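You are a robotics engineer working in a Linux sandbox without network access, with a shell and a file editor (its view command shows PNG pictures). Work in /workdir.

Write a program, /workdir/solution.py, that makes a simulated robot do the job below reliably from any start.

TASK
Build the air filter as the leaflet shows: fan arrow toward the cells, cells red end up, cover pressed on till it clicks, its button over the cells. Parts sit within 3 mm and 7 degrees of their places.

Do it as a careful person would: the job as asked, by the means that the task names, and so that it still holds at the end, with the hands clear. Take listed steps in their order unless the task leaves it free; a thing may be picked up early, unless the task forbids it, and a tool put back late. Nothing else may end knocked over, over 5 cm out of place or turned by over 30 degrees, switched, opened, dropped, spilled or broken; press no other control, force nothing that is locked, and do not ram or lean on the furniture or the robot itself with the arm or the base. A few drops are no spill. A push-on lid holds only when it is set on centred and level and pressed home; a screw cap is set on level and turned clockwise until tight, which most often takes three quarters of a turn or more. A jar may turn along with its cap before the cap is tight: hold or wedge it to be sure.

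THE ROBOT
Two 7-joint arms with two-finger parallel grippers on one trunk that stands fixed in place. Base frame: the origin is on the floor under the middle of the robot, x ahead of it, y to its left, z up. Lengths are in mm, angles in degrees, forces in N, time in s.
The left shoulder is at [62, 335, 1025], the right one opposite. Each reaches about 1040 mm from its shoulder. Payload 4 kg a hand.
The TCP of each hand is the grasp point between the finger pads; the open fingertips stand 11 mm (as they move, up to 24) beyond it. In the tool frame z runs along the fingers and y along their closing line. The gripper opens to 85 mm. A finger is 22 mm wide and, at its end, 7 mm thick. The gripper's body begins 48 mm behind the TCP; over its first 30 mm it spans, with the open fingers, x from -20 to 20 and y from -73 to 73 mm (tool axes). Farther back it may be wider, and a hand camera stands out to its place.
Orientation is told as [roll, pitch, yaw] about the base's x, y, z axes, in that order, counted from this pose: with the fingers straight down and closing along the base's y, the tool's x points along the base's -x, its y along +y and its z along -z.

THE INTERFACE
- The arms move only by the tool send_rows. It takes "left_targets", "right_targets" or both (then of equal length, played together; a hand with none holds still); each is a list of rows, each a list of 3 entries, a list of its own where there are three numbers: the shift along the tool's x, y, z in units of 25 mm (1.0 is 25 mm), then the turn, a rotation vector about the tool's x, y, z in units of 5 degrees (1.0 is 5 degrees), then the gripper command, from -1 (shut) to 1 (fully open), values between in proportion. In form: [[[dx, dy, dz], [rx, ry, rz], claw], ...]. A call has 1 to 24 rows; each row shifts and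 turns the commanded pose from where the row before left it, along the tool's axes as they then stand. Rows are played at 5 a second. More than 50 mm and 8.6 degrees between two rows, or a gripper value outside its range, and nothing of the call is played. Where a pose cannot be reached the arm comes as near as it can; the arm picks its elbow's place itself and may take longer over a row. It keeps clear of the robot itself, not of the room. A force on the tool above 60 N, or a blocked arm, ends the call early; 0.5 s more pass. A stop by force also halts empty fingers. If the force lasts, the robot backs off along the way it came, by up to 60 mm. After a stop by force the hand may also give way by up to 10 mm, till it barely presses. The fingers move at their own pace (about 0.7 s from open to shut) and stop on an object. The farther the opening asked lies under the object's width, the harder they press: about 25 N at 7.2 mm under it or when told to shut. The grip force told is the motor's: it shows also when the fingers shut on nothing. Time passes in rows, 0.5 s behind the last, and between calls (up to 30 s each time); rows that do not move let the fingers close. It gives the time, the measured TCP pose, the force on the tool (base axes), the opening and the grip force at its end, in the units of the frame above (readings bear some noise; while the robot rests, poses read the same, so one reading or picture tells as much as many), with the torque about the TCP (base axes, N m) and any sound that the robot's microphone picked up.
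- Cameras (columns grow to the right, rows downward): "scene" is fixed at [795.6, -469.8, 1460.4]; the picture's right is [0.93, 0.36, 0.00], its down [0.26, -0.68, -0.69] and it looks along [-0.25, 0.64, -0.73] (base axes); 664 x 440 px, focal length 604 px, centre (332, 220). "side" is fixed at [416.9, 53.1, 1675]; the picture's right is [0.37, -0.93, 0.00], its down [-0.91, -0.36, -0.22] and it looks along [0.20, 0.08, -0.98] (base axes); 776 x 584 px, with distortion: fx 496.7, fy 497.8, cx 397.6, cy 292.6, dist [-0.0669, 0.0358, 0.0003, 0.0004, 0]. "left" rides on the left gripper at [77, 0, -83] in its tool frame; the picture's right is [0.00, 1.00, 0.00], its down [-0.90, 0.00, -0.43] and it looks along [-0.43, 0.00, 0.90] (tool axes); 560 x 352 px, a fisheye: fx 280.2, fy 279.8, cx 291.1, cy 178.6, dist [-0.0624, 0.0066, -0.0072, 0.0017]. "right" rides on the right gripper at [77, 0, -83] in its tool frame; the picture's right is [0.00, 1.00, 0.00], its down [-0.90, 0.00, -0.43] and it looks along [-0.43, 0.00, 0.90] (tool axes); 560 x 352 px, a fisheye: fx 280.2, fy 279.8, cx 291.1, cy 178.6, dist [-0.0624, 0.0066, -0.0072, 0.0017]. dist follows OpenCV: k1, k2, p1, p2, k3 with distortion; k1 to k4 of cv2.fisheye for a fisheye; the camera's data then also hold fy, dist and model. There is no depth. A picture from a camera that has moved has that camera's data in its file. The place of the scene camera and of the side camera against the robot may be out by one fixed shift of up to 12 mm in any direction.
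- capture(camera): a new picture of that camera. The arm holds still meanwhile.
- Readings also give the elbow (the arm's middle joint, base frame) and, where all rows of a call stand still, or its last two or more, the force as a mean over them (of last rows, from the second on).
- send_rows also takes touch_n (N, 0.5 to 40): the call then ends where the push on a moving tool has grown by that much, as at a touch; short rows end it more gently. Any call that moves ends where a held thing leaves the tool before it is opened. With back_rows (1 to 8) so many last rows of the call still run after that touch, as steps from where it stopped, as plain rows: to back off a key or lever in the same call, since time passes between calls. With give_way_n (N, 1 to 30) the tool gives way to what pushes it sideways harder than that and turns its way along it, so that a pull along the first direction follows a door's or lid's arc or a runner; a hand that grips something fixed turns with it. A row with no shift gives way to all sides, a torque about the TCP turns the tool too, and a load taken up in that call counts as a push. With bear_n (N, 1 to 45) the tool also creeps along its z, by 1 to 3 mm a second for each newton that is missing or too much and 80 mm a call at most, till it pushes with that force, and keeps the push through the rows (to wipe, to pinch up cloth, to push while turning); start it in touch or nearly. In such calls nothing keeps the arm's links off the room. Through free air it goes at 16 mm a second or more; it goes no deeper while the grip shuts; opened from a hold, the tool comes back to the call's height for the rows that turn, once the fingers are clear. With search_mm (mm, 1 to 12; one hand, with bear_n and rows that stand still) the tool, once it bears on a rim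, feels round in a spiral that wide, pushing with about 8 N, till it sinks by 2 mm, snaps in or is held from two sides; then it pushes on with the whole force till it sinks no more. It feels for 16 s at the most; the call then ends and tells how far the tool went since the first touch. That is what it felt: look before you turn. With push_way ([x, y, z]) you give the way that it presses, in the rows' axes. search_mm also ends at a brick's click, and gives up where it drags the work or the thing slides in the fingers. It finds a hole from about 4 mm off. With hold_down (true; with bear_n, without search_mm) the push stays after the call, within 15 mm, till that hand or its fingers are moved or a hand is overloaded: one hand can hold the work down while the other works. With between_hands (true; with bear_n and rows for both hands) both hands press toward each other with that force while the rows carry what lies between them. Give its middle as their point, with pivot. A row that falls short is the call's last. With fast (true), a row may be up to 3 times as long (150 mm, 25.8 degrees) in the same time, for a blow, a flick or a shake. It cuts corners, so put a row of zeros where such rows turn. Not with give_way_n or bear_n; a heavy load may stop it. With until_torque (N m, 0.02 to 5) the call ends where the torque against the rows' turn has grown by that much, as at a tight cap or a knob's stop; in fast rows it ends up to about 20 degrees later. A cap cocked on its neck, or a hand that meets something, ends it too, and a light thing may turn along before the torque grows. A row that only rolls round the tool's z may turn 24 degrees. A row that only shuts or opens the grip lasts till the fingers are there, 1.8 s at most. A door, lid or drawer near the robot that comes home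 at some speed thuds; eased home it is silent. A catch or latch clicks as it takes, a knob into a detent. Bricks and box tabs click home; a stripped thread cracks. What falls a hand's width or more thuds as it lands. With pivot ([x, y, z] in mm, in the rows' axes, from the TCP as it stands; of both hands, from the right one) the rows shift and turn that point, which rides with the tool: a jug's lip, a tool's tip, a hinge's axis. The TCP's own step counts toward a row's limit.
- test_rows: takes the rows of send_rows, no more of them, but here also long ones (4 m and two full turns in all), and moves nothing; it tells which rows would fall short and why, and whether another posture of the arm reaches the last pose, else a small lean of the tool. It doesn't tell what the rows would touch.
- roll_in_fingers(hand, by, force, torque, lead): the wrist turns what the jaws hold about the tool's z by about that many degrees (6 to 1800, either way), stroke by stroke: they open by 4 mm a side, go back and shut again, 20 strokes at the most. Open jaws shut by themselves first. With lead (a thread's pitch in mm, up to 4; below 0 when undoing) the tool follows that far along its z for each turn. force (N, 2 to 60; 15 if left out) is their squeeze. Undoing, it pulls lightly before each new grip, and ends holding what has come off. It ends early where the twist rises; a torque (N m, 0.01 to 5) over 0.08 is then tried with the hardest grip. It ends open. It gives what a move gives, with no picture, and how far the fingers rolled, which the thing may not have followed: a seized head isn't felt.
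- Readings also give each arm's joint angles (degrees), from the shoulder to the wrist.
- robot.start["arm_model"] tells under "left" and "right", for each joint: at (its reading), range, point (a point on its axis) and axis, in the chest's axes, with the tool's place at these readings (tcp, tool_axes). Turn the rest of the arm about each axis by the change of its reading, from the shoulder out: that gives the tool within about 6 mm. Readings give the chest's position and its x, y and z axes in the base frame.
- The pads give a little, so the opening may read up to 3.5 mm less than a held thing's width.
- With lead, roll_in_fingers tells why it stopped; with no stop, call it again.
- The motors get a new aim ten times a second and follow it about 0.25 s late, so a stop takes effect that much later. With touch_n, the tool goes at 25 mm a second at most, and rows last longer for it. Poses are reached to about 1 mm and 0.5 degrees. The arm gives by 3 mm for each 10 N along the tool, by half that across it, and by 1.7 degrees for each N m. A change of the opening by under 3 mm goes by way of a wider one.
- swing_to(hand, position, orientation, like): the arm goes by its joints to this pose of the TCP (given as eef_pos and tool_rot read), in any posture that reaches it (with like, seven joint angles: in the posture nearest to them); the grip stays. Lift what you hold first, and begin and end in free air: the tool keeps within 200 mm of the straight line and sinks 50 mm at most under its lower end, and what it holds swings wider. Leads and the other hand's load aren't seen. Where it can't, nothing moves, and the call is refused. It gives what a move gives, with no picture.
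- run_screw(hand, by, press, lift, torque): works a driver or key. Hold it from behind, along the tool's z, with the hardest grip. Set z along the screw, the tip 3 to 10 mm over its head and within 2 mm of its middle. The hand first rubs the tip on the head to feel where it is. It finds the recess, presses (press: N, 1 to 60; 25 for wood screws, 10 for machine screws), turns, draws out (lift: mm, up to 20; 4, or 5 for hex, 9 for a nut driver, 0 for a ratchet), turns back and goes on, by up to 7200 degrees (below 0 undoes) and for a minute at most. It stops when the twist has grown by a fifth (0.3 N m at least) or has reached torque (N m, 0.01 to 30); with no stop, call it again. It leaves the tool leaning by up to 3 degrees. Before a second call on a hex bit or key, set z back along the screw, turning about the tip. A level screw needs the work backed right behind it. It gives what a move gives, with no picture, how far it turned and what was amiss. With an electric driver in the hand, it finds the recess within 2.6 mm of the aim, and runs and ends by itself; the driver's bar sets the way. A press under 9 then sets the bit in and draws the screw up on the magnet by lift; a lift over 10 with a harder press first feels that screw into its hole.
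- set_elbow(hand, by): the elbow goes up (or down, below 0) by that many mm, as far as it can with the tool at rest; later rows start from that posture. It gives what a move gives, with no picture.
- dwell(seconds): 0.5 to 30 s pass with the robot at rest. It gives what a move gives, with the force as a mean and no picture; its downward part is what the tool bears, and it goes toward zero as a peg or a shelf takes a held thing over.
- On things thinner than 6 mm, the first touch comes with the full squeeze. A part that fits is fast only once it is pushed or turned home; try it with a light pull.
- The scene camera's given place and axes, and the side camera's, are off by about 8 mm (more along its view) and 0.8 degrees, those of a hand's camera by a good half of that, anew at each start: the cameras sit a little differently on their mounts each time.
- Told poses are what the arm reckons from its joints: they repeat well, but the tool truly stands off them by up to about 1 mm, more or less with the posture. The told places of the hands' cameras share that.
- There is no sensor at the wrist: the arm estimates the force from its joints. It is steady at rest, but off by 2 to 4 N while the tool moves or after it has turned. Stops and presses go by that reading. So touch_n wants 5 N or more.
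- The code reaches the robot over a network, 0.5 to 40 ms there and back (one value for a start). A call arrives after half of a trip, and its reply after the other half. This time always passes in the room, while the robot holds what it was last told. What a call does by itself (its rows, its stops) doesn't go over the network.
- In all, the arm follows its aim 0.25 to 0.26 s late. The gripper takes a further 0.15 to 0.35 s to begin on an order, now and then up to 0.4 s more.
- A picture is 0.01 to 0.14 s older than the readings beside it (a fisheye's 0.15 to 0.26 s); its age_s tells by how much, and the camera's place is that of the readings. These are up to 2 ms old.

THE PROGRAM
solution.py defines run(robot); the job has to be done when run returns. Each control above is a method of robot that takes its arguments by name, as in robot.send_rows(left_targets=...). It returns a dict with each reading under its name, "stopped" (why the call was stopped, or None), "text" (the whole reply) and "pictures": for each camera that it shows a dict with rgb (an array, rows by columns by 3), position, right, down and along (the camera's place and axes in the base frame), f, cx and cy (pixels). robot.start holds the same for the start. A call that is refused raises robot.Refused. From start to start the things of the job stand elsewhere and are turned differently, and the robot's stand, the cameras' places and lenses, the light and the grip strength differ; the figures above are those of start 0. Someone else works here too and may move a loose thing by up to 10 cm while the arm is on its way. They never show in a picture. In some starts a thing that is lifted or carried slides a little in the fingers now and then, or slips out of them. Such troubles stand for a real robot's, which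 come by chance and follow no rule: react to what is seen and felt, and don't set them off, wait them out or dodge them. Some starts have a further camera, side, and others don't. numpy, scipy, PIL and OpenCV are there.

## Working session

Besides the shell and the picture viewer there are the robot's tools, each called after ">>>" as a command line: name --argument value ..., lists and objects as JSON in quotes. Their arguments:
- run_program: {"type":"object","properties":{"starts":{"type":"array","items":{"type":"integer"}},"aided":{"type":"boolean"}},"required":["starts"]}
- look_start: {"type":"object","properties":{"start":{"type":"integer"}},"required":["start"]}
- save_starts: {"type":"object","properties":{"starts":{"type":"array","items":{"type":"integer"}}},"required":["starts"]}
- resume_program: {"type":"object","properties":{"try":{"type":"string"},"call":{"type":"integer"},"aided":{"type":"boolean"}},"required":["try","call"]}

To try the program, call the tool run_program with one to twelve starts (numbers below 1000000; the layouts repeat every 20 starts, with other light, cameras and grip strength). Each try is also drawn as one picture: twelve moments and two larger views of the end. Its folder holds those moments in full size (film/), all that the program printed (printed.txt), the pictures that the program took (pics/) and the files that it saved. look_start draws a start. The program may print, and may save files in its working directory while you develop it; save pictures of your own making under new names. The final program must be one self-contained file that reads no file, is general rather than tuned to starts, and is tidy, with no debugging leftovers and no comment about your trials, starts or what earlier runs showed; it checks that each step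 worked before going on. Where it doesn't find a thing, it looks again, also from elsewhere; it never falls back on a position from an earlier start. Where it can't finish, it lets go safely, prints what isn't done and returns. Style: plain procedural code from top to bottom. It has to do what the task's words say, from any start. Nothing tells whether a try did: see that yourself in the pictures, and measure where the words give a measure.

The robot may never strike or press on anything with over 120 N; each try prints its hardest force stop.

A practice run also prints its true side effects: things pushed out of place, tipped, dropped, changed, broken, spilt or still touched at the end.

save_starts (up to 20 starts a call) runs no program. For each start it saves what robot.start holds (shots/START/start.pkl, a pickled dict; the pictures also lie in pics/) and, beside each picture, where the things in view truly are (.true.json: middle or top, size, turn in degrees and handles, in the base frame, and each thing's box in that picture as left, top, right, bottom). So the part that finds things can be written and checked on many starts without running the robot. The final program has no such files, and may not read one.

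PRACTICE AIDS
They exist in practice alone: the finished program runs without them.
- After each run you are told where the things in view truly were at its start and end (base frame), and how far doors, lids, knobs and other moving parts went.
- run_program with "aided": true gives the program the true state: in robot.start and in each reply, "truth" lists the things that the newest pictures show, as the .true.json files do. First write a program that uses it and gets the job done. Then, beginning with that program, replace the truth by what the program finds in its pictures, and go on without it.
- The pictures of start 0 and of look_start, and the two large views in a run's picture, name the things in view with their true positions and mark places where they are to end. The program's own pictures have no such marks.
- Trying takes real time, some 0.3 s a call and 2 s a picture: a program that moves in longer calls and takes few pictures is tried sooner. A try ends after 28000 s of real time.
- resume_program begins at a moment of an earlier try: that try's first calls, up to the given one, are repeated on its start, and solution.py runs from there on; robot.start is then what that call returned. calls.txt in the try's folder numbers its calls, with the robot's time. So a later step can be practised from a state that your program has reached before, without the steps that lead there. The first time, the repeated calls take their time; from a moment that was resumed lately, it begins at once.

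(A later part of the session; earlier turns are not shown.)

View /workdir/v/a.png

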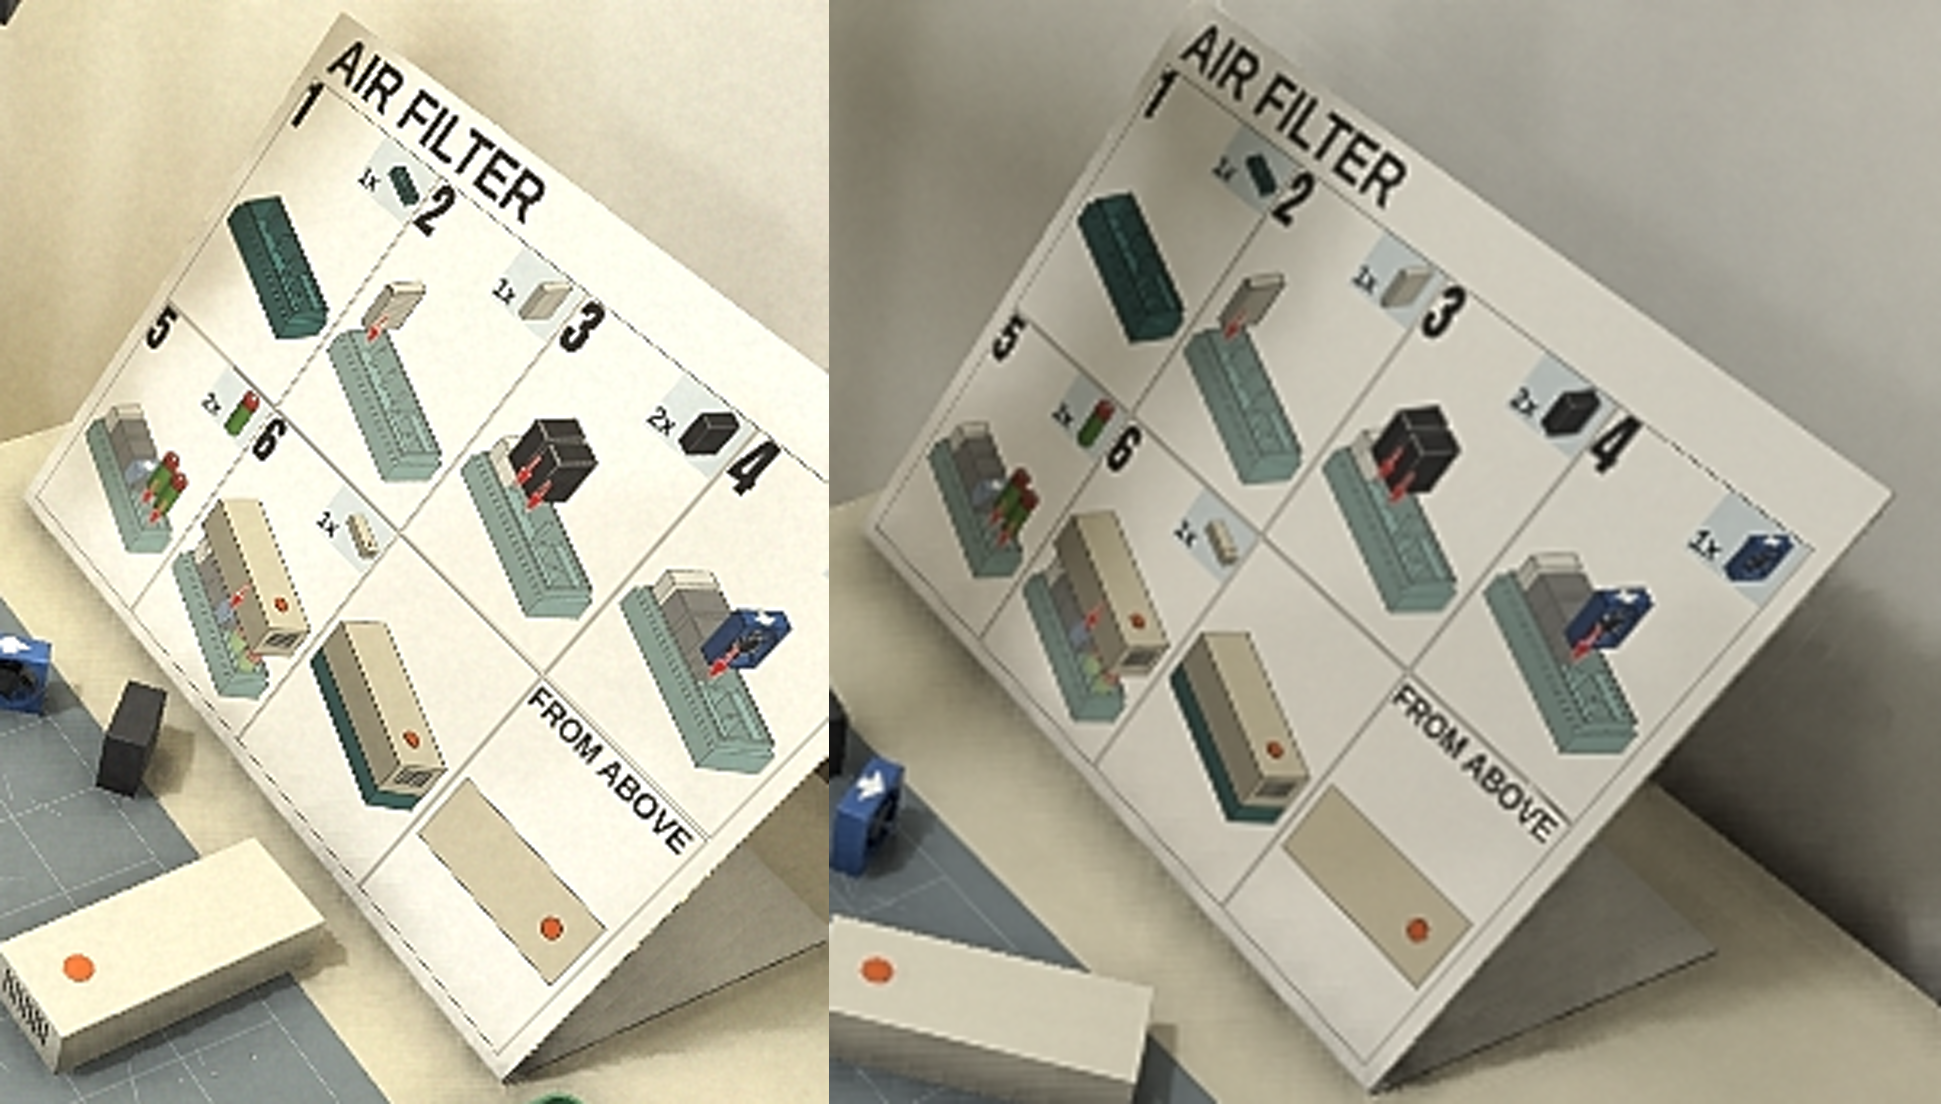

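```bash
mkdir -p /workdir/dev; cd /workdir; cat > dev/base.py <<'EOF'
import numpy as np, pickle, cv2
from scipy.spatial.transform import Rotation as Rot
DOWN = np.diag([-1.0, 1.0, -1.0])
def rz(a): return Rot.from_euler('z', a, degrees=True).as_matrix()
def ry(a): return Rot.from_euler('y', a, degrees=True).as_matrix()
def rx(a): return Rot.from_euler('x', a, degrees=True).as_matrix()
S = {}
LOG = []
def pose(h):
    r = S['r']
    return np.array(r[h+'_eef_pos'], float), Rot.from_euler('xyz', r[h+'_tool_rot'], degrees=True).as_matrix() @ DOWN
def take(r):
    S['r'] = {**S.get('r', {}), **r}
    return r
def rows_to(p, R, p1, R1, g, step=40., turn=8.):
    rv = Rot.from_matrix(R.T @ R1).as_rotvec(degrees=True)
    n = int(max(1, np.ceil(np.linalg.norm(p1-p)/step), np.ceil(np.linalg.norm(rv)/turn)))
    out = []
    for i in range(n):
        Ri = R @ Rot.from_rotvec(rv*i/n, degrees=True).as_matrix()
        out.append([(Ri.T @ (p1-p)/n/25).tolist(), (rv/n/5).tolist(), g])
    return out
def go(robot, h, p1, R1, g=1.0, step=40., **kw):
    p, R = pose(h)
    rows = rows_to(p, R, np.array(p1, float), R1, g, step)
    for i in range(0, len(rows), 24):
        r = take(robot.send_rows(**{h+'_targets': rows[i:i+24]}, **kw))
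        if r['stopped']: print('stopped', r['stopped']); break
    p, R = pose(h)
    print(h, 'err', np.round(p-p1, 2), np.round(Rot.from_matrix(R@R1.T).as_rotvec(degrees=True), 2), r[h+'_joint angles'], 't', r['t'], list(r.get('pictures', {})))
    return r
def snap(robot, cam, tag=''):
    r = take(robot.capture(camera=cam))
    LOG.append((tag, cam, dict(S['r'])))
    return r
def dump(): pickle.dump(LOG, open('log.pkl', 'wb'))
EOF
cat dev/base.py > solution.py; cat >> solution.py <<'EOF'
def run(robot):
    take(robot.start)
    print(robot.start.keys()); print(robot.start['truth'])
    T = {}
    for t in robot.start['truth']: T.setdefault(t['name'], []).append(t)
    hc = np.array(T['filter housing'][0]['centre'])
    h = 'right'
    r = go(robot, h, hc+[0,0,150], DOWN); print(r['text']); print(r.keys())
    r = snap(robot, h); print(r['text']); print(r.keys())
    for dx, dy, dz in [(20,0,50),(55,0,45),(55,35,45),(55,-35,45)]:
        go(robot, h, hc+[dx,dy,dz], DOWN); snap(robot, h)
    go(robot, h, hc+[0,0,100], DOWN)
    for yaw in (-45,-93,-135,-183,-228,-273):
        go(robot, h, hc+[0,0,70]+rz(yaw)@[20,0,0], rz(yaw)@DOWN); snap(robot, h)
    r = robot.test_rows(right_targets=[[[0,0,0],[0,0,20],1]]); print(r)
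    r = robot.test_rows(right_targets=[[[0,20,0],[0,0,0],1]]); print(r)
    r = robot.test_rows(right_targets=[[[0,1,0],[0,0,0],1]]); print(r)
    for yaw in (-183,-93,0):
        go(robot, h, hc+[0,0,120], rz(yaw)@DOWN)
    for g in (0.5, 0, -0.5, -1, 1):
        r = take(robot.send_rows(right_targets=[[[0,0,0],[0,0,0],g]])); print(g, r['right_width'], r['right_gripper_force'], r['t']); snap(robot, h)
    h = 'left'
    for name, k in (('filter fan',0),('battery cell',0),('dust filter',0),('carbon block',0)):
        c = np.array(T[name][k]['centre'])
        if name == 'dust filter': go(robot, 'right', [450,-300,1000], DOWN)
        if name == 'filter fan': go(robot, 'right', [500,-250,950], DOWN)
        go(robot, h, c+[0,0,150], DOWN)
        go(robot, h, c+[10,0,55], DOWN); snap(robot, h)
        go(robot, h, c+[0,0,70], rz(-70)@DOWN); snap(robot, h)
        go(robot, h, c+[0,0,150], DOWN)
    c = np.array(T['filter cover'][0]['centre'])
    go(robot, h, c+[-40,0,150], DOWN); go(robot, h, c+[-40,0,70], DOWN); snap(robot, h)
    go(robot, h, c+[-40,0,100], DOWN); go(robot, h, c+[10,0,100], DOWN); print(S['r']['text'])
    dump()
EOF
```

```text
(no output)
```

>>> run_program --starts '[0]' --aided true

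```text
start 0: the program ran to its end; ended at 72 s after 70 calls; force stops 0; side effects: none; picture: runs/002_start0/film.png
truly, at the start (base frame, mm): filter housing middle [629.0, -50.0, 743.0], turned 87.0 degrees; dust filter middle [495.0, 34.0, 750.0], turned -68.0 degrees; carbon block middle [471.0, 149.0, 750.0], turned 122.0 degrees; carbon block middle [740.0, 211.0, 750.0], turned 177.0 degrees; filter fan middle [670.0, 233.0, 750.0], turned 97.0 degrees; battery cell middle [609.0, 80.0, 748.0], turned 91.0 degrees; battery cell middle [750.0, -74.0, 748.0], turned -125.0 degrees; filter cover middle [781.0, 93.0, 745.0], turned -133.0 degrees; air filter leaflet middle [854.0, 303.0, 863.0], turned -45.0 degrees; yellow cloth middle [846.0, -246.0, 747.0], its own corners [[797.0, -245.0, 731.0], [872.0, -301.0, 731.0], [927.0, -258.0, 731.0], [819.0, -123.0, 731.0]], 27% lying open
truly, at the end (base frame, mm): filter housing middle [629.0, -50.0, 743.0], turned 87.0 degrees; dust filter middle [495.0, 34.0, 750.0], turned -68.0 degrees; carbon block middle [471.0, 149.0, 750.0], turned 122.0 degrees; carbon block middle [740.0, 211.0, 750.0], turned 177.0 degrees; filter fan middle [670.0, 233.0, 750.0], turned 97.0 degrees; battery cell middle [609.0, 80.0, 748.0], turned 91.0 degrees; battery cell middle [750.0, -74.0, 748.0], turned -125.0 degrees; filter cover middle [781.0, 93.0, 745.0], turned -133.0 degrees; air filter leaflet middle [854.0, 303.0, 863.0], turned -45.0 degrees; green tray middle [958.0, -53.0, 742.0], turned -45.0 degrees; yellow cloth middle [846.0, -246.0, 747.0], its own corners [[797.0, -245.0, 731.0], [872.0, -301.0, 731.0], [927.0, -258.0, 731.0], [819.0, -123.0, 731.0]], 27% lying open
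4.6, -175.6] t 45.8 []
left err [-1.2 -0.9 -0.2] [-0.   0.5  0.1] [49.2, 65.6, 61.3, 67.2, -55.4, 76.4, -172.8] t 47.1 []
left err [ 0.5  0.2 -0.3] [-0.25 -0.2  -0.4 ] [46.4, 58.7, 49.3, 69.7, -43.9, 69.8, -106.8] t 49.4 []
left err [0.  0.2 0. ] [ 0.1 -0.1  0.1] [50.3, 57.9, 64.4, 64.4, -50.1, 84.1, -175.5] t 51.7 []
right err [ 0.2 -0.7  0.5] [0.1 0.3 0.1] [-31.9, 20.8, -48.8, 97.5, 16.4, 69.5, 159.1] t 53.0 []
left err [-0.3 -0.4  1.6] [-0.2 -0.   0.3] [69.9, 53.4, 72.9, 84.1, -51.4, 80.0, -175.3] t 54.3 []
left err [ 0.2  0.4 -1. ] [ 0.2  0.4 -0.1] [66.8, 61.2, 66.2, 87.2, -57.9, 71.1, -171.2] t 55.4 []
left err [-0.1  0.5 -0.4] [-0.06 -0.13 -0.2 ] [64.1, 53.0, 55.0, 89.0, -47.1, 63.3, -107.6] t 57.8 []
left err [ 0.2 -0.6  0.4] [ 0.  -0.1  0.2] [70.0, 53.7, 73.1, 84.0, -51.5, 80.0, -175.3] t 60.1 []
left err [-0.9  0.8 -0.3] [-0.3 -0.1 -0. ] [67.2, 46.9, 76.3, 100.9, -48.4, 72.6, -158.4] t 61.2 []
left err [0.5 1.1 0.1] [ 0.2  0.1 -0. ] [62.4, 56.1, 68.4, 103.9, -58.5, 64.5, -152.5] t 62.5 []
left err [ 0.2 -1.4  1. ] [ 0.19  0.07 -0.1 ] [58.3, 45.8, 55.3, 104.8, -45.7, 55.1, -92.5] t 64.8 []
left err [ 0.1 -0.1 -0.2] [ 0.1 -0.1  0.1] [67.7, 47.9, 77.4, 100.4, -48.9, 73.5, -158.4] t 67.1 []
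left err [-53.5  11.1   0.8] [ 0.1 -0.  -0.3] [39.2, 76.1, 100.0, 42.0, -87.8, 107.0, -175.3] t 69.8 []
left err [-52.1  10.4  77.7] [ 0.1 -0.  -0.3] [39.1, 76.3, 99.7, 41.8, -87.8, 106.6, -175.5] t 70.5 []
left err [-50.2   9.4  45. ] [ 0.1 -0.1 -0.7] [38.8, 77.2, 101.7, 41.3, -90.0, 107.2, -175.4] t 71.3 []
left err [-99.3   8.7  45. ] [ 0.1 -0.2 -0.8] [38.8, 76.0, 98.0, 41.0, -86.6, 105.6, -175.6] t 72.0 []
t: 72.0
left_eef_pos: [691.7, 101.7, 890.0]
left_tool_rot: [0.1, -0.2, -0.8]
left_force: [1.2, 1.4, 0.2]
left_torque: [-0.24, 0.09, 0.03]
left_width: 85.1
left_gripper_force: 0.0
left_joint angles: [38.8, 76.0, 98.0, 41.0, -86.6, 105.6, -175.6]
left_elbow: [387.0, 83.2, 1120.0]
left hand out of reach, approached as far as the arm can: row 1 (row 1: joint 7 at its end (1 is at the shoulder); short by 36.0 mm and 0.0 degrees)
right_eef_pos: [450.5, -300.4, 1000.3]
right_tool_rot: [0.1, 0.4, 0.1]
right_force: [2.0, 0.9, 0.7]
right_torque: [-0.11, 0.28, -0.27]
right_width: 85.1
right_gripper_force: 0.1
right_joint angles: [-31.8, 21.0, -48.8, 97.4, 16.5, 69.6, 159.0]
right_elbow: [179.8, -413.1, 1419.2]
left joints allow a turn about the tool's z of: [350.0, 0.0]
chest position: [-0.1, -0.0, 1024.8]
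chest axes: [[1.0, 0.0, 0.0], [0.0, 1.0, 0.0], [0.0, 0.0, 1.0]]
```

```bash
cd /workdir/runs/002_start0; ls . pics | head -80; cut -c1-600 printed.txt | head -120
```

```text
.:
calls.txt
film
film.png
log.pkl
pics
printed.txt
solution.py

pics:
000_left.json
000_left.png
000_right.json
000_right.png
000_scene.json
000_scene.png
000_side.json
000_side.png
002_right.json
002_right.png
004_right.json
004_right.png
006_right.json
006_right.png
009_right.json
009_right.png
011_right.json
011_right.png
014_right.json
014_right.png
017_right.json
017_right.png
019_right.json
019_right.png
021_right.json
021_right.png
024_right.json
024_right.png
026_right.json
026_right.png
035_right.json
035_right.png
038_right.json
038_right.png
040_right.json
040_right.png
042_right.json
042_right.png
044_right.json
044_right.png
049_left.json
049_left.png
052_left.json
052_left.png
057_left.json
057_left.png
059_left.json
059_left.png
065_left.json
065_left.png
067_left.json
067_left.png
072_left.json
072_left.png
074_left.json
074_left.png
079_left.json
079_left.png
dict_keys(['stopped', 'text', 't', 'left_eef_pos', 'left_tool_rot', 'left_force', 'left_torque', 'left_width', 'left_gripper_force', 'left_joint angles', 'left_elbow', 'right_eef_pos', 'right_tool_rot', 'right_force', 'right_torque', 'right_width', 'right_gripper_force', 'right_joint angles', 'right_elbow', 'chest position', 'chest axes', 'truth', 'pictures', 'arm_model'])
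[{'name': 'filter housing', 'centre': [629.0, -50.0, 743.0], 'size': [139.0, 54.0, 26.0], 'yaw': 87.0, 'tilt': 0, 'foot_top_z': [730.0, 756.0]}, {'name': 'dust filter', 'centre': [495.0, 34.0, 750.0], 'size': [12.0, 40.0, 40.0], 'yaw': -68.0, 'tilt': 0, 'foot_top_z': [730.0, 770.0]}, {'name': 'carbon block', 'centre': [471.0, 149.0, 750.0], 'size': [20.0, 40.0, 40.0], 'yaw': 122.0, 'tilt': 0, 'foot_top_z': [730.0, 770.0]}, {'name': 'carbon block', 'centre': [740.0, 211.0, 750.0], 'size': [20.0, 40.0, 40.0], 'yaw': 177.0, 'tilt': 0, 'foot_top_z': [730.0, 770.0]}, {'name': 'filter fan', 'centre'
right err [ 0.3  0.4 -0.5] [-0.1  0.2  0. ] [11.8, 57.7, -40.4, 51.8, 33.8, 80.2, 137.0] t 1.8 []
t: 1.8
left_eef_pos: [567.6, 323.5, 970.8]
left_tool_rot: [0.0, 0.0, -0.1]
left_force: [-0.8, 0.3, -0.1]
left_torque: [0.03, -0.06, 0.04]
left_width: 85.1
left_gripper_force: 0.0
left_joint angles: [25.4, 34.2, 42.4, 80.9, -23.2, 73.8, -161.4]
left_elbow: [280.1, 232.9, 1369.9]
right_eef_pos: [629.3, -49.6, 892.5]
right_tool_rot: [-0.1, 0.2, 0.0]
right_force: [0.3, 0.7, -0.3]
right_torque: [-0.15, -0.11, -0.1]
right_width: 85.1
right_gripper_force: 0.0
right_joint angles: [11.8, 57.7, -40.4, 51.8, 33.8, 80.2, 137.0]
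right_elbow: [406.9, -264.0, 1253.0]
right joints allow a turn about the tool's z of: [350.0, -40.0]
chest position: [-0.1, -0.0, 1024.8]
chest axes: [[1.0, 0.0, 0.0], [0.0, 1.0, 0.0], [0.0, 0.0, 1.0]]
dict_keys(['stopped', 'text', 't', 'left_eef_pos', 'left_tool_rot', 'left_force', 'left_torque', 'left_width', 'left_gripper_force', 'left_joint angles', 'left_elbow', 'right_eef_pos', 'right_tool_rot', 'right_force', 'right_torque', 'right_width', 'right_gripper_force', 'right_joint angles', 'right_elbow', "right joints allow a turn about the tool's z of", 'chest position', 'chest axes', 'truth', 'pictures'])
taken
dict_keys(['stopped', 'text', 'taken', 'truth', 'pictures'])
right err [ 0.2 -0.1  0.4] [ 0.  -0.1  0. ] [11.9, 65.6, -37.8, 53.1, 36.3, 70.9, 136.8] t 3.0 []
right err [-0.5 -0.1  0.3] [0. 0. 0.] [13.7, 70.4, -37.4, 41.1, 36.1, 76.1, 142.0] t 3.9 []
right err [ 1.3 -0.6  0. ] [-0.  -0.1 -0.1] [18.2, 73.1, -36.9, 33.5, 35.8, 79.5, 142.0] t 5.4 []
right err [-1.   0.6 -0.1] [ 0.2 -0.2  0. ] [9.5, 68.1, -37.2, 47.3, 35.8, 72.9, 142.9] t 6.3 []
right err [ 0.6  0.2 -0.6] [-0.1  0.2  0. ] [11.2, 60.4, -39.5, 55.9, 35.1, 74.0, 135.5] t 8.2 []
right err [ 0.06 -0.36  0.2 ] [0.  0.  0.1] [12.9, 60.9, -29.8, 56.1, 27.7, 69.0, 96.0] t 10.0 []
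right err [-0.15  0.57  1.4 ] [ 0.1  -0.01  0.2 ] [16.0, 56.7, -19.6, 61.5, 18.0, 64.4, 52.1] t 12.0 []
right err [ 0.04 -0.76 -0.6 ] [-0.21  0.07 -0.4 ] [21.1, 54.5, -9.6, 64.5, 9.0, 61.8, 13.6] t 13.7 []
right err [-0.03 -0.05 -0.4 ] [ 0.1  -0.01  0.2 ] [27.7, 53.9, 1.7, 64.6, -1.7, 61.5, -28.8] t 15.4 []
right err [0.48 0.34 0.8 ] [ 0.06 -0.22  0.1 ] [33.3, 55.6, 12.4, 61.3, -11.4, 64.0, -69.1] t 17.1 []
right err [-0.05  0.23  0.4 ] [ 0.01  0.1  -0.  ] [36.6, 58.8, 22.3, 56.2, -20.5, 68.4, -109.7] t 18.9 []
{'stopped': None, 'text': 'right hand would fall short: row 1 (row 1: joint 7 at its end (1 is at the shoulder); short by 0.0 mm and 13.0 degrees; another posture of the arm reaches the last pose)', 'right hand would fall short': 'row 1 (row 1: joint 7 at its end (1 is at the shoulder); short by 0.0 mm and 13.0 degrees; another posture of the arm reaches the last pose)', 'truth': [{'name': 'filter housing', 'centre': [629.0, -50.0, 743.0], 'size': [139.0, 54.0, 26.0], 'yaw': 87.0, 'tilt': 0, 'foot_top_z': [730.0, 756.0]}, {'name': 'dust filter', 'centre': [495.0, 34.0, 750.0], 'size': [12.0, 4
{'stopped': None, 'text': 'every row is in reach', 'every row is in reach': '', 'truth': [{'name': 'filter housing', 'centre': [629.0, -50.0, 743.0], 'size': [139.0, 54.0, 26.0], 'yaw': 87.0, 'tilt': 0, 'foot_top_z': [730.0, 756.0]}, {'name': 'dust filter', 'centre': [495.0, 34.0, 750.0], 'size': [12.0, 40.0, 40.0], 'yaw': -68.0, 'tilt': 0, 'foot_top_z': [730.0, 770.0]}, {'name': 'carbon block', 'centre': [471.0, 149.0, 750.0], 'size': [20.0, 40.0, 40.0], 'yaw': 122.0, 'tilt': 0, 'foot_top_z': [730.0, 770.0]}, {'name': 'carbon block', 'centre': [740.0, 211.0, 750.0], 'size': [20.0, 40.0, 40.0]
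{'stopped': None, 'text': 'every row is in reach', 'every row is in reach': '', 'truth': [{'name': 'filter housing', 'centre': [629.0, -50.0, 743.0], 'size': [139.0, 54.0, 26.0], 'yaw': 87.0, 'tilt': 0, 'foot_top_z': [730.0, 756.0]}, {'name': 'dust filter', 'centre': [495.0, 34.0, 750.0], 'size': [12.0, 40.0, 40.0], 'yaw': -68.0, 'tilt': 0, 'foot_top_z': [730.0, 770.0]}, {'name': 'carbon block', 'centre': [471.0, 149.0, 750.0], 'size': [20.0, 40.0, 40.0], 'yaw': 122.0, 'tilt': 0, 'foot_top_z': [730.0, 770.0]}, {'name': 'carbon block', 'centre': [740.0, 211.0, 750.0], 'size': [20.0, 40.0, 40.0]
right err [-0.6  0.2 -0.8] [-0.22 -0.29  0.1 ] [27.5, 53.1, 3.0, 56.5, -2.2, 70.3, -27.8] t 21.8 []
right err [ 0.  -1.3  0.7] [-0.08  0.3  -0.  ] [19.2, 54.7, -16.9, 55.1, 14.3, 72.2, 53.3] t 24.8 []
right err [ 0.2  1.3 -1. ] [ 0.1 -0.2 -0.3] [12.6, 58.0, -35.7, 55.3, 30.9, 74.5, 137.2] t 27.8 []
0.5 64.0 0.1 28.9
0 41.9 0.1 30.2
-0.5 21.1 0.2 31.4
-1 0.0 18.6 32.5
1 85.1 0.1 34.3
right err [ 1.5 -0.3  1.5] [-0.1 -0.1  0.1] [-18.7, 30.9, -44.4, 93.0, 23.4, 65.7, 148.7] t 37.0 []
left err [ 0.1  0.1 -0.5] [ 0.2  0.2 -0. ] [24.9, 52.3, 38.5, 58.8, -30.0, 77.9, -171.9] t 38.3 []
left err [-0.3 -0.6 -0.1] [-0.2 -0.3 -0. ] [24.3, 59.0, 36.0, 63.1, -33.3, 67.1, -169.5] t 39.6 []
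left err [0.5 0.7 1.1] [-0.19 -0.07 -0.3 ] [18.3, 54.3, 21.1, 64.4, -19.1, 64.4, -106.9] t 42.0 []
left err [ 0.1 -1.1  0.4] [ 0.1 -0.1  0.3] [25.0, 52.0, 38.3, 59.1, -29.9, 77.5, -172.4] t 44.3 []
left err [ 0.2  0.7 -0.2] [ 0.3 -0.1  0.2] [50.4, 58.2, 65.1, 64.2, -50.5, 84.6, -175.6] t 45.8 []
left err [-1.2 -0.9 -0.2] [-0.   0.5  0.1] [49.2, 65.6, 61.3, 67.2, -55.4, 76.4, -172.8] t 47.1 []
left err [ 0.5  0.2 -0.3] [-0.25 -0.2  -0.4 ] [46.4, 58.7, 49.3, 69.7, -43.9, 69.8, -106.8] t 49.4 []
left err [0.  0.2 0. ] [ 0.1 -0.1  0.1] [50.3, 57.9, 64.4, 64.4, -50.1, 84.1, -175.5] t 51.7 []
right err [ 0.2 -0.7  0.5] [0.1 0.3 0.1] [-31.9, 20.8, -48.8, 97.5, 16.4, 69.5, 159.1] t 53.0 []
left err [-0.3 -0.4  1.6] [-0.2 -0.   0.3] [69.9, 53.4, 72.9, 84.1, -51.4, 80.0, -175.3] t 54.3 []
left err [ 0.2  0.4 -1. ] [ 0.2  0.4 -0.1] [66.8, 61.2, 66.2, 87.2, -57.9, 71.1, -171.2] t 55.4 []
left err [-0.1  0.5 -0.4] [-0.06 -0.13 -0.2 ] [64.1, 53.0, 55.0, 89.0, -47.1, 63.3, -107.6] t 57.8 []
left err [ 0.2 -0.6  0.4] [ 0.  -0.1  0.2] [70.0, 53.7, 73.1, 84.0, -51.5, 80.0, -175.3] t 60.1 []
left err [-0.9  0.8 -0.3] [-0.3 -0.1 -0. ] [67.2, 46.9, 76.3, 100.9, -48.4, 72.6, -158.4] t 61.2 []
left err [0.5 1.1 0.1] [ 0.2  0.1 -0. ] [62.4, 56.1, 68.4, 103.9, -58.5, 64.5, -152.5] t 62.5 []
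left err [ 0.2 -1.4  1. ] [ 0.19  0.07 -0.1 ] [58.3, 45.8, 55.3, 104.8, -45.7, 55.1, -92.5] t 64.8 []
left err [ 0.1 -0.1 -0.2] [ 0.1 -0.1  0.1] [67.7, 47.9, 77.4, 100.4, -48.9, 73.5, -158.4] t 67.1 []
left err [-53.5  11.1   0.8] [ 0.1 -0.  -0.3] [39.2, 76.1, 100.0, 42.0, -87.8, 107.0, -175.3] t 69.8 []
left err [-52.1  10.4  77.7] [ 0.1 -0.  -0.3] [39.1, 76.3, 99.7, 41.8, -87.8, 106.6, -175.5] t 70.5 []
left err [-50.2   9.4  45. ] [ 0.1 -0.1 -0.7] [38.8, 77.2, 101.7, 41.3, -90.0, 107.2, -175.4] t 71.3 []
left err [-99.3   8.7  45. ] [ 0.1 -0.2 -0.8] [38.8, 76.0, 98.0, 41.0, -86.6, 105.6, -175.6] t 72.0 []
t: 72.0
left_eef_pos: [691.7, 101.7, 890.0]
left_tool_rot: [0.1, -0.2, -0.8]
left_force: [1.2, 1.4, 0.2]
left_torque: [-0.24, 0.09, 0.03]
left_width: 85.1
left_gripper_force: 0.0
left_joint angles: [38.8, 76.0, 98.0, 41.0, -86.6, 105.6, -175.6]
left_elbow: [387.0, 83.2, 1120.0]
left hand out of reach, approached as far as the arm can: row 1 (row 1: joint 7 at its end (1 is at the shoulder); short by 36.0 mm and 0.0 degrees)
right_eef_pos: [450.5, -300.4, 1000.3]
right_tool_rot: [0.1, 0.4, 0.1]
right_force: [2.0, 0.9, 0.7]
right_torque: [-0.11, 0.28, -0.27]
right_width: 85.1
right_gripper_force: 0.1
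right_joint angles: [-31.8, 21.0, -48.8, 97.4, 16.5, 69.6, 159.0]
right_elbow: [179.8, -413.1, 1419.2]
left joints allow a turn about the tool's z of: [350.0, 0.0]
chest position: [-0.1, -0.0, 1024.8]
chest axes: [[1.0, 0.0, 0.0], [0.0, 1.0, 0.0], [0.0, 0.0, 1.0]]
```

```bash
cd /workdir; python3 -c "
import pickle, numpy as np, cv2
L=pickle.load(open('runs/002_start0/log.pkl','rb'))
ims=[r['pictures'][c]['rgb'] for t,c,r in L]
print(len(ims))
def sheet(idx,name,cols,sc):
    sub=[cv2.resize(ims[i],None,fx=sc,fy=sc,interpolation=cv2.INTER_CUBIC) for i in idx]
    while len(sub)%cols: sub.append(np.zeros_like(sub[0]))
    cv2.imwrite(name,np.vstack([np.hstack(sub[i:i+cols]) for i in range(0,len(sub),cols)])[:,:,::-1])
sheet([2,3,6,8],'v/a.png',2,1.7)
sheet([11,13,15,16,17,18,20,22,24],'v/b.png',3,1.15)
"
```

```text
25
```

View /workdir/v/a.png

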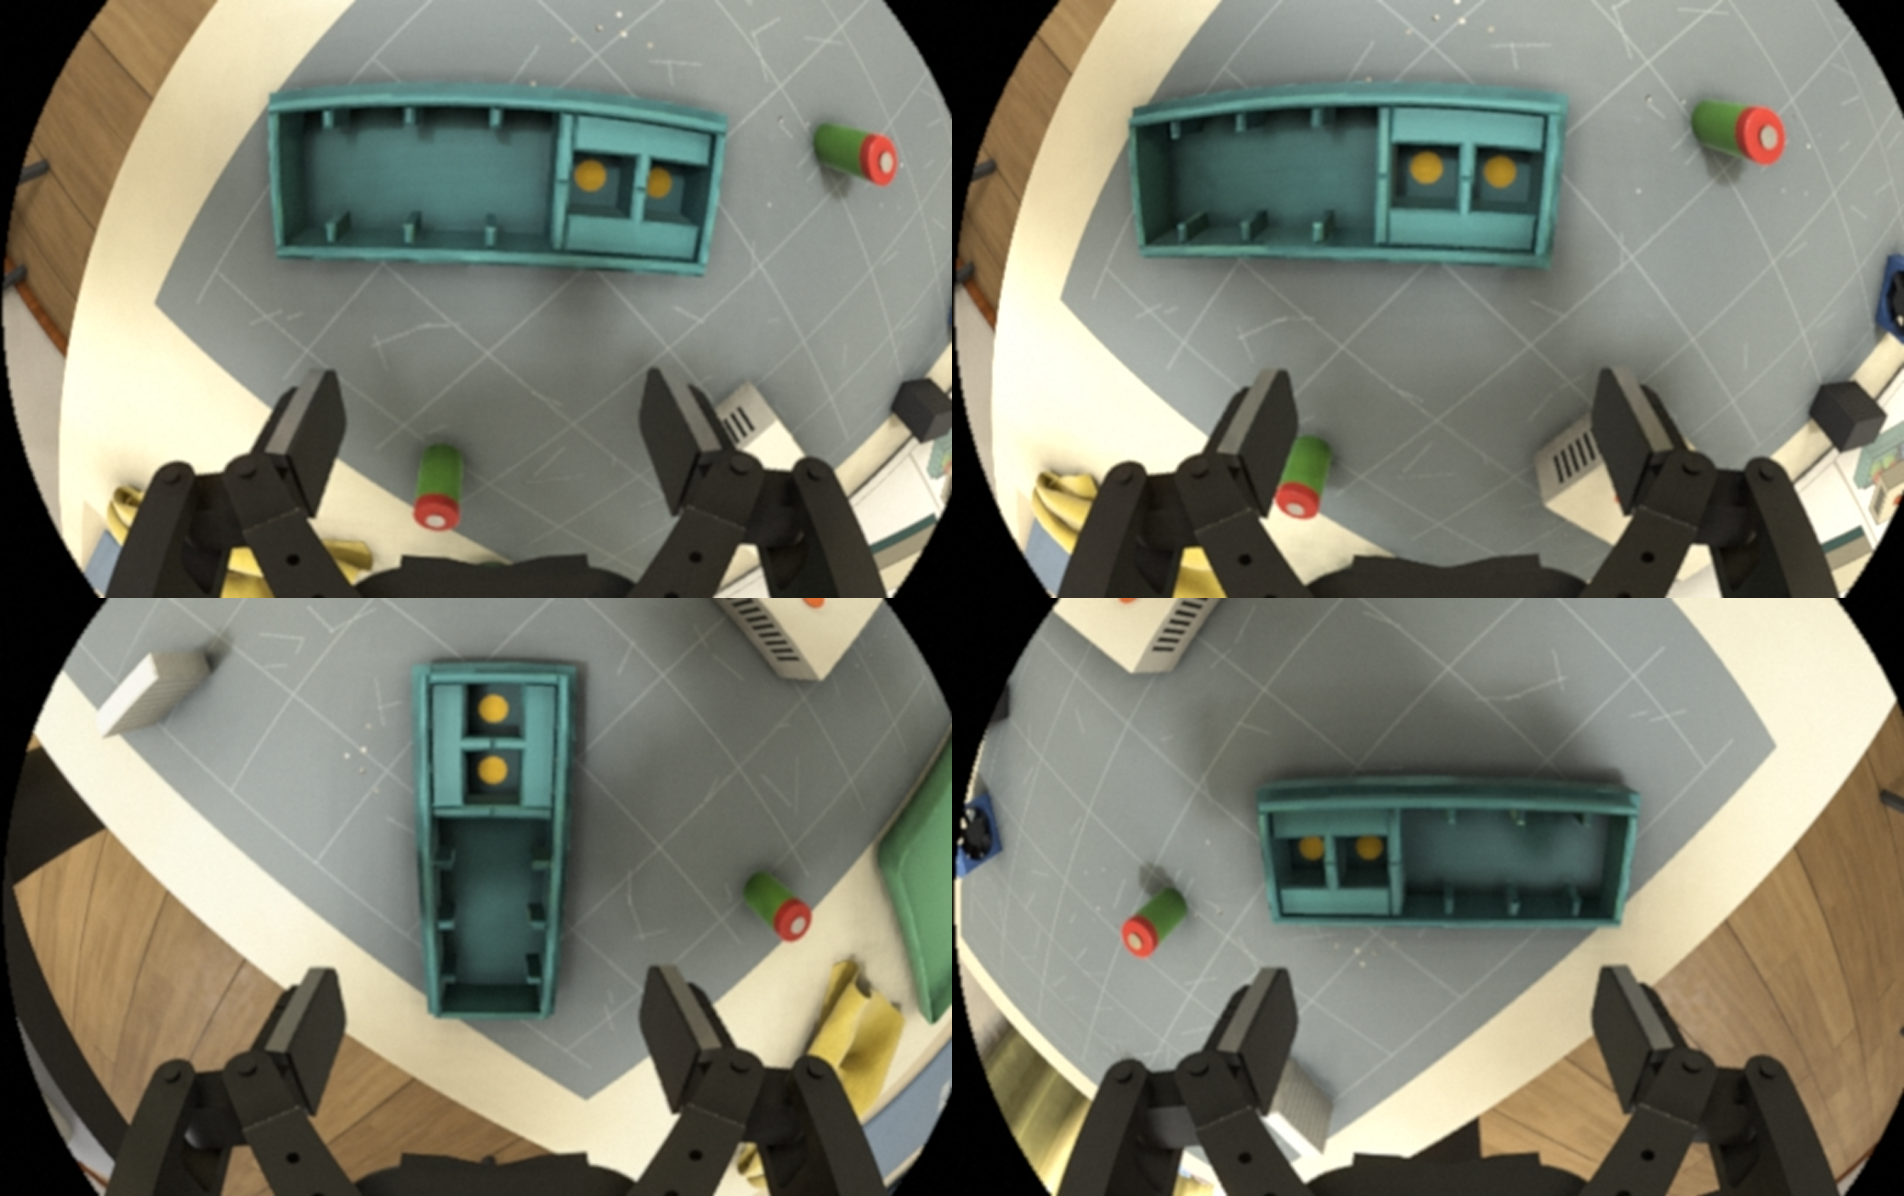

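View /workdir/v/b.png

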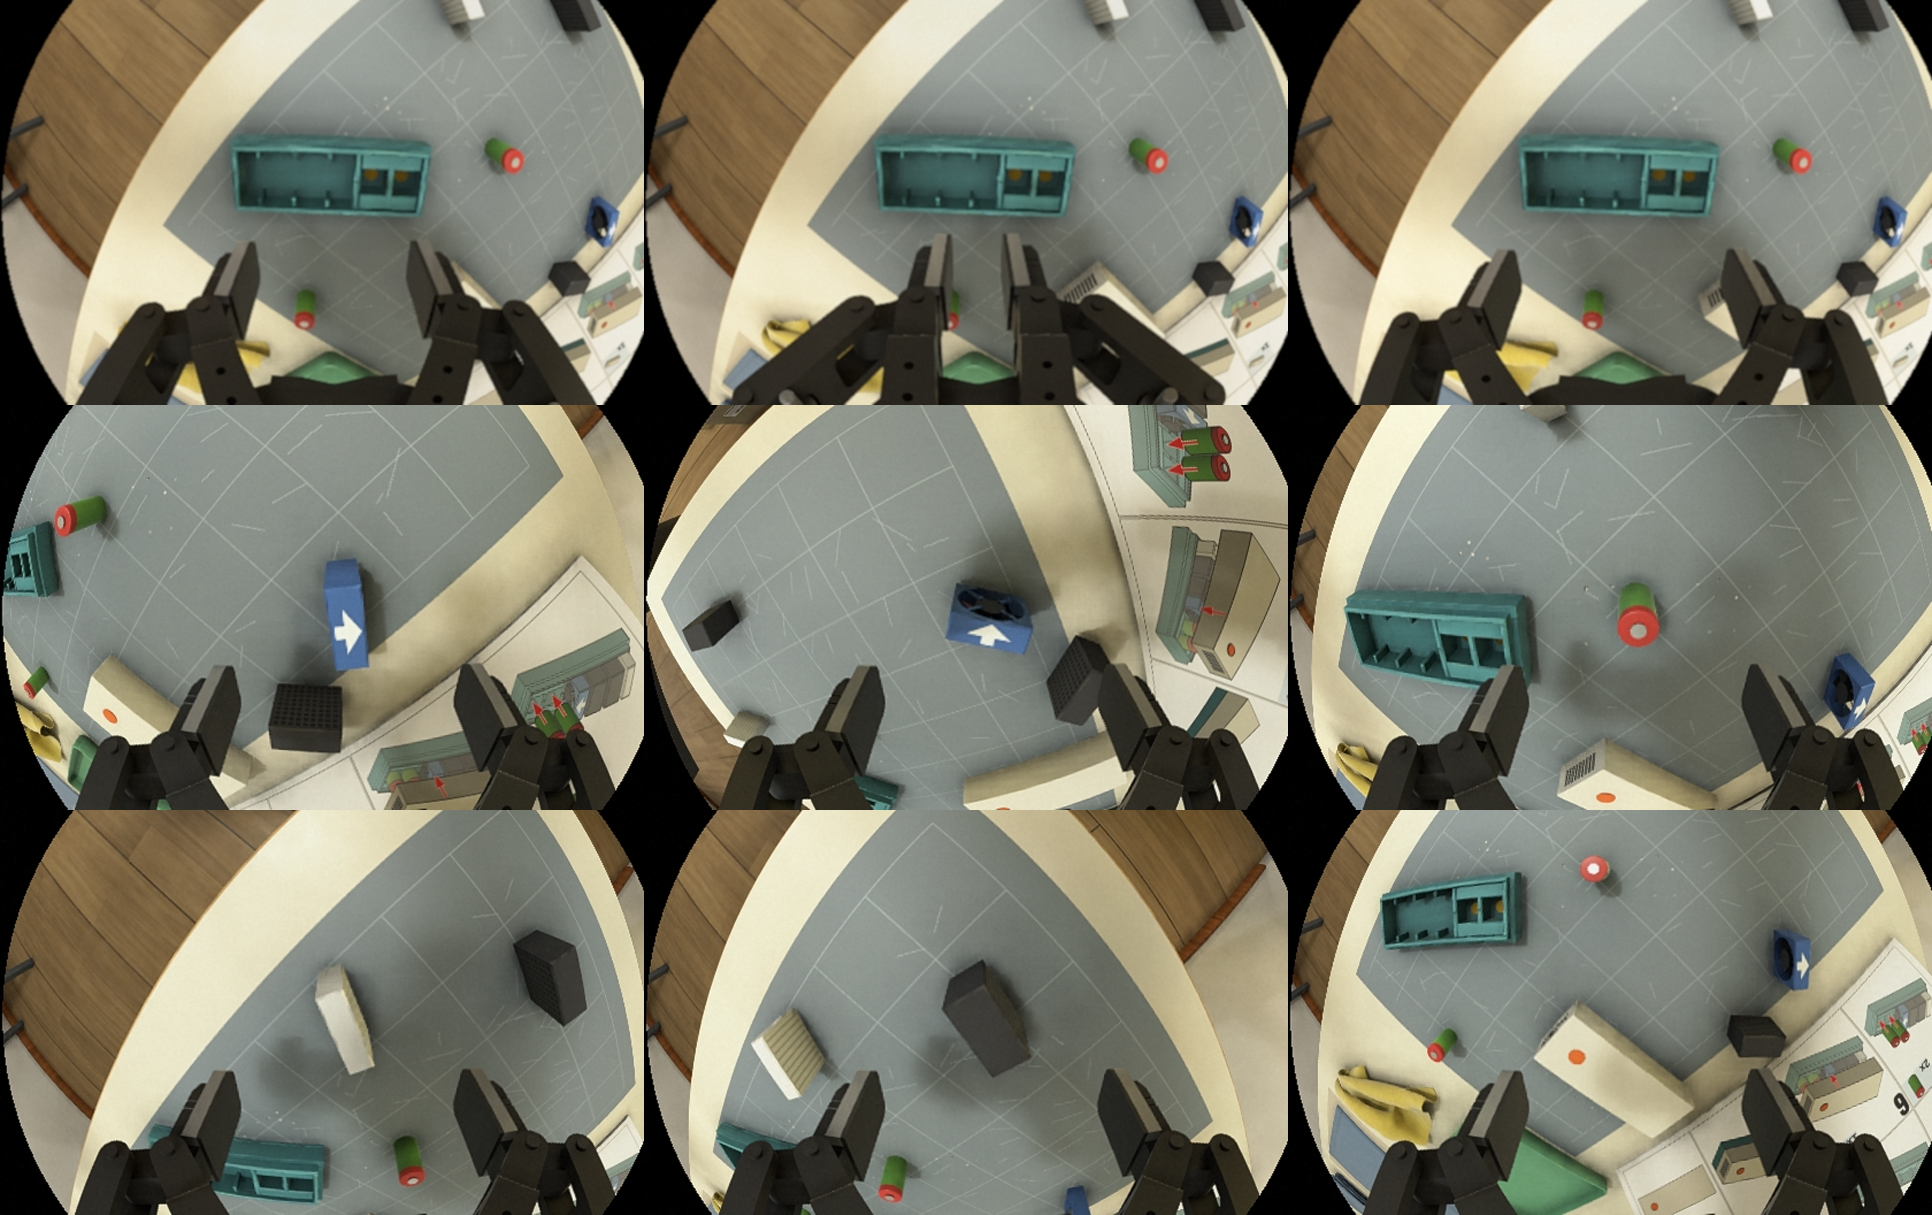

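```bash
cd /workdir; cat > dev/cam.py <<'EOF'
import numpy as np, cv2, pickle
from scipy.spatial.transform import Rotation as Rot
def frame(p, cal=None):
    R = np.array([p['right'], p['down'], p['along']], float).T
    u, _, vt = np.linalg.svd(R); R = u @ vt
    o = np.array(p['position'], float)
    if cal is not None:
        o = o + R @ cal[:3]; R = R @ Rot.from_rotvec(cal[3:6], degrees=True).as_matrix()
    return o, R
def project(p, X, cal=None):
    o, R = frame(p, cal)
    c = (np.asarray(X, float) - o) @ R
    x, y, z = c[..., 0], c[..., 1], c[..., 2]
    k = p.get('dist')
    if p.get('model') == 'fisheye':
        r = np.hypot(x, y) + 1e-9; t = np.arctan2(r, z); t2 = t*t
        s = t*(1+t2*(k[0]+t2*(k[1]+t2*(k[2]+t2*k[3]))))/r
        a, b = x*s, y*s
    else:
        a, b = x/z, y/z
        if k is not None:
            r2 = a*a+b*b; s = 1+r2*(k[0]+r2*(k[1]+r2*k[4]))
            a, b = a*s+2*k[2]*a*b+k[3]*(r2+2*a*a), b*s+k[2]*(r2+2*b*b)+2*k[3]*a*b
    return np.stack([p['cx']+p['f']*a, p['cy']+p.get('fy', p['f'])*b], -1)
def ortho(p, c, yaw, z, xr, yr, res, cal=None):
    xs = np.arange(xr[0], xr[1], res); ys = np.arange(yr[1], yr[0], -res)
    x, y = np.meshgrid(xs, ys); a = np.radians(yaw)
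    X = np.stack([c[0]+x*np.cos(a)-y*np.sin(a), c[1]+x*np.sin(a)+y*np.cos(a), z+0*x], -1)
    uv = project(p, X, cal).astype(np.float32)
    return cv2.remap(p['rgb'], uv[..., 0], uv[..., 1], cv2.INTER_CUBIC)
EOF
cat > dev/calib0.py <<'EOF'
import sys; sys.path.insert(0,'dev')
from cam import *
from scipy.optimize import least_squares
L=pickle.load(open('runs/002_start0/log.pkl','rb'))
P=[r['pictures'][c] for t,c,r in L][:12]
# feature tracks on the mat from orthorectified views
c0=np.array([629,-50.]); res=0.5
cal=np.zeros(6); z=730.
def hp(im):
    g=cv2.cvtColor(im,cv2.COLOR_RGB2GRAY).astype(np.float32)
    return cv2.GaussianBlur(g,(0,0),1)-cv2.GaussianBlur(g,(0,0),4)
for it in range(3):
    O=[ortho(p,c0,0,z,(-130,130),(-130,200),res,cal) for p in P]
    M=[]
    for o in O:
        f=cv2.GaussianBlur(o,(0,0),2).astype(float); s=f.sum(2)+1
        m=(abs(f[...,0]/s-0.32)<0.025)&(abs(f[...,2]/s-0.335)<0.025)&(s>240)&(s<560)
        M.append(cv2.erode(m.astype(np.uint8),np.ones((61,61)))>0)
    H=[hp(o) for o in O]
    obs=[]
    for i in range(len(P)):
        pts=cv2.goodFeaturesToTrack(H[i],40,0.05,25,mask=M[i].astype(np.uint8),blockSize=15)
        if pts is None: continue
        for x,y in pts[:,0].astype(int):
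            w=24; s=30 if it==0 else 8
            if min(x,y)<w+s or x>H[i].shape[1]-w-s-1 or y>H[i].shape[0]-w-s-1: continue
            for j in range(len(P)):
                if j==i or not M[j][y,x]: continue
                r=cv2.matchTemplate(H[j][y-w-s:y+w+s+1,x-w-s:x+w+s+1],H[i][y-w:y+w+1,x-w:x+w+1],cv2.TM_CCOEFF_NORMED)
                _,v,_,(a,b)=cv2.minMaxLoc(r)
                if v<0.75 or min(a,b)==0 or max(a,b)==2*s: continue
                da=0.5*(r[b,a-1]-r[b,a+1])/(r[b,a-1]-2*v+r[b,a+1]); db=0.5*(r[b-1,a]-r[b+1,a])/(r[b-1,a]-2*v+r[b+1,a])
                W=lambda x,y: np.array([c0[0]-130+x*res,c0[1]+200-y*res,z])
                def ray(k,X):
                    o,R=frame(P[k],cal); return R.T@(X-o)
                obs.append((i,j,ray(i,W(x,y)),ray(j,W(x+a-s+da,y+b-s+db))))
    I=np.array([o[0] for o in obs]);J=np.array([o[1] for o in obs]);A=np.array([o[2] for o in obs]);B=np.array([o[3] for o in obs])
    def f(v):
        F=[frame(p,v[:6]) for p in P]; Os=np.array([a for a,b in F]); Rs=np.array([b for a,b in F])
        def hit(K,D):
            d=np.einsum('nij,nj->ni',Rs[K],D); return (Os[K]+d*((v[6]-Os[K][:,2])/d[:,2])[:,None])[:,:2]
        return np.r_[(hit(I,A)-hit(J,B)).ravel(),(v[6]-730)*30]
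    s=least_squares(f,np.r_[cal,z],loss='soft_l1',f_scale=0.3); cal=s.x[:6]; z=s.x[6]
    print(len(obs),s.x.round(2),np.median(abs(s.fun)),np.percentile(abs(s.fun),90))
    r=s.fun[:-1].reshape(-1,2)
    print([np.median(r[I==i],0).round(2).tolist() for i in range(len(P))])
np.save('dev/cal0.npy',cal)
ims=[]
for i in (2,3,4,6,7,9):
    o=ortho(P[i],c0,87,756,(-80,80),(-35,35),1/6,cal)
    for x in range(-70,71,10):
        cv2.line(o,((x+80)*6,0),((x+80)*6,12),(255,255,0),1); cv2.putText(o,str(x),((x+80)*6-10,26),0,0.45,(255,255,0))
    for y in range(-30,31,10):
        cv2.line(o,(0,(35-y)*6),(12,(35-y)*6),(255,255,0),1); cv2.putText(o,str(y),(14,(35-y)*6+4),0,0.45,(255,255,0))
    oc=frame(P[i],cal)[0]; d=oc[:2]-c0; a=np.radians(87)
    cv2.putText(o,'cam %.0f %.0f %.0f'%(d[0]*np.cos(a)+d[1]*np.sin(a),-d[0]*np.sin(a)+d[1]*np.cos(a),oc[2]-730),(60,410),0,0.6,(255,255,255))
    ims.append(o)
cv2.imwrite('v/a.png',np.vstack([np.hstack(ims[i:i+2]) for i in (0,2,4)])[:,:,::-1])
EOF
python3 dev/calib0.py
```

```text
950 [ 1.920e+00  7.360e+00 -1.028e+01  1.130e+00 -1.800e-01  1.110e+00
  7.300e+02] 1.0585637034401998 2.635224511409362
[[1.13, 1.01], [-0.67, -0.32], [1.05, 3.03], [-0.94, 0.34], [-0.87, -1.2], [0.44, -0.02], [-0.26, -0.24], [0.3, 0.63], [-0.87, -1.32], [0.81, 0.6], [0.43, 0.2], [-1.08, -1.04]]
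1125 [ 1.870e+00  7.530e+00 -1.013e+01  1.160e+00 -1.500e-01  1.030e+00
  7.300e+02] 0.9836057952908561 2.469073285852989
[[1.18, 0.96], [-0.18, -0.18], [0.8, 2.71], [-0.79, 0.39], [-0.85, -1.0], [0.44, -0.07], [-0.34, -0.3], [0.34, 0.4], [-0.72, -1.08], [0.81, 0.62], [0.38, 0.23], [-0.64, -0.84]]
1091 [ 1.99e+00  7.49e+00 -9.99e+00  1.16e+00 -1.70e-01  1.02e+00  7.30e+02] 0.9716027515984251 2.497050790361004
[[1.17, 0.94], [-0.46, -0.22], [0.75, 2.79], [-0.89, 0.38], [-0.81, -1.06], [0.53, -0.14], [-0.34, -0.28], [0.33, 0.38], [-0.67, -1.1], [0.74, 0.54], [0.35, 0.41], [-0.68, -0.89]]
```

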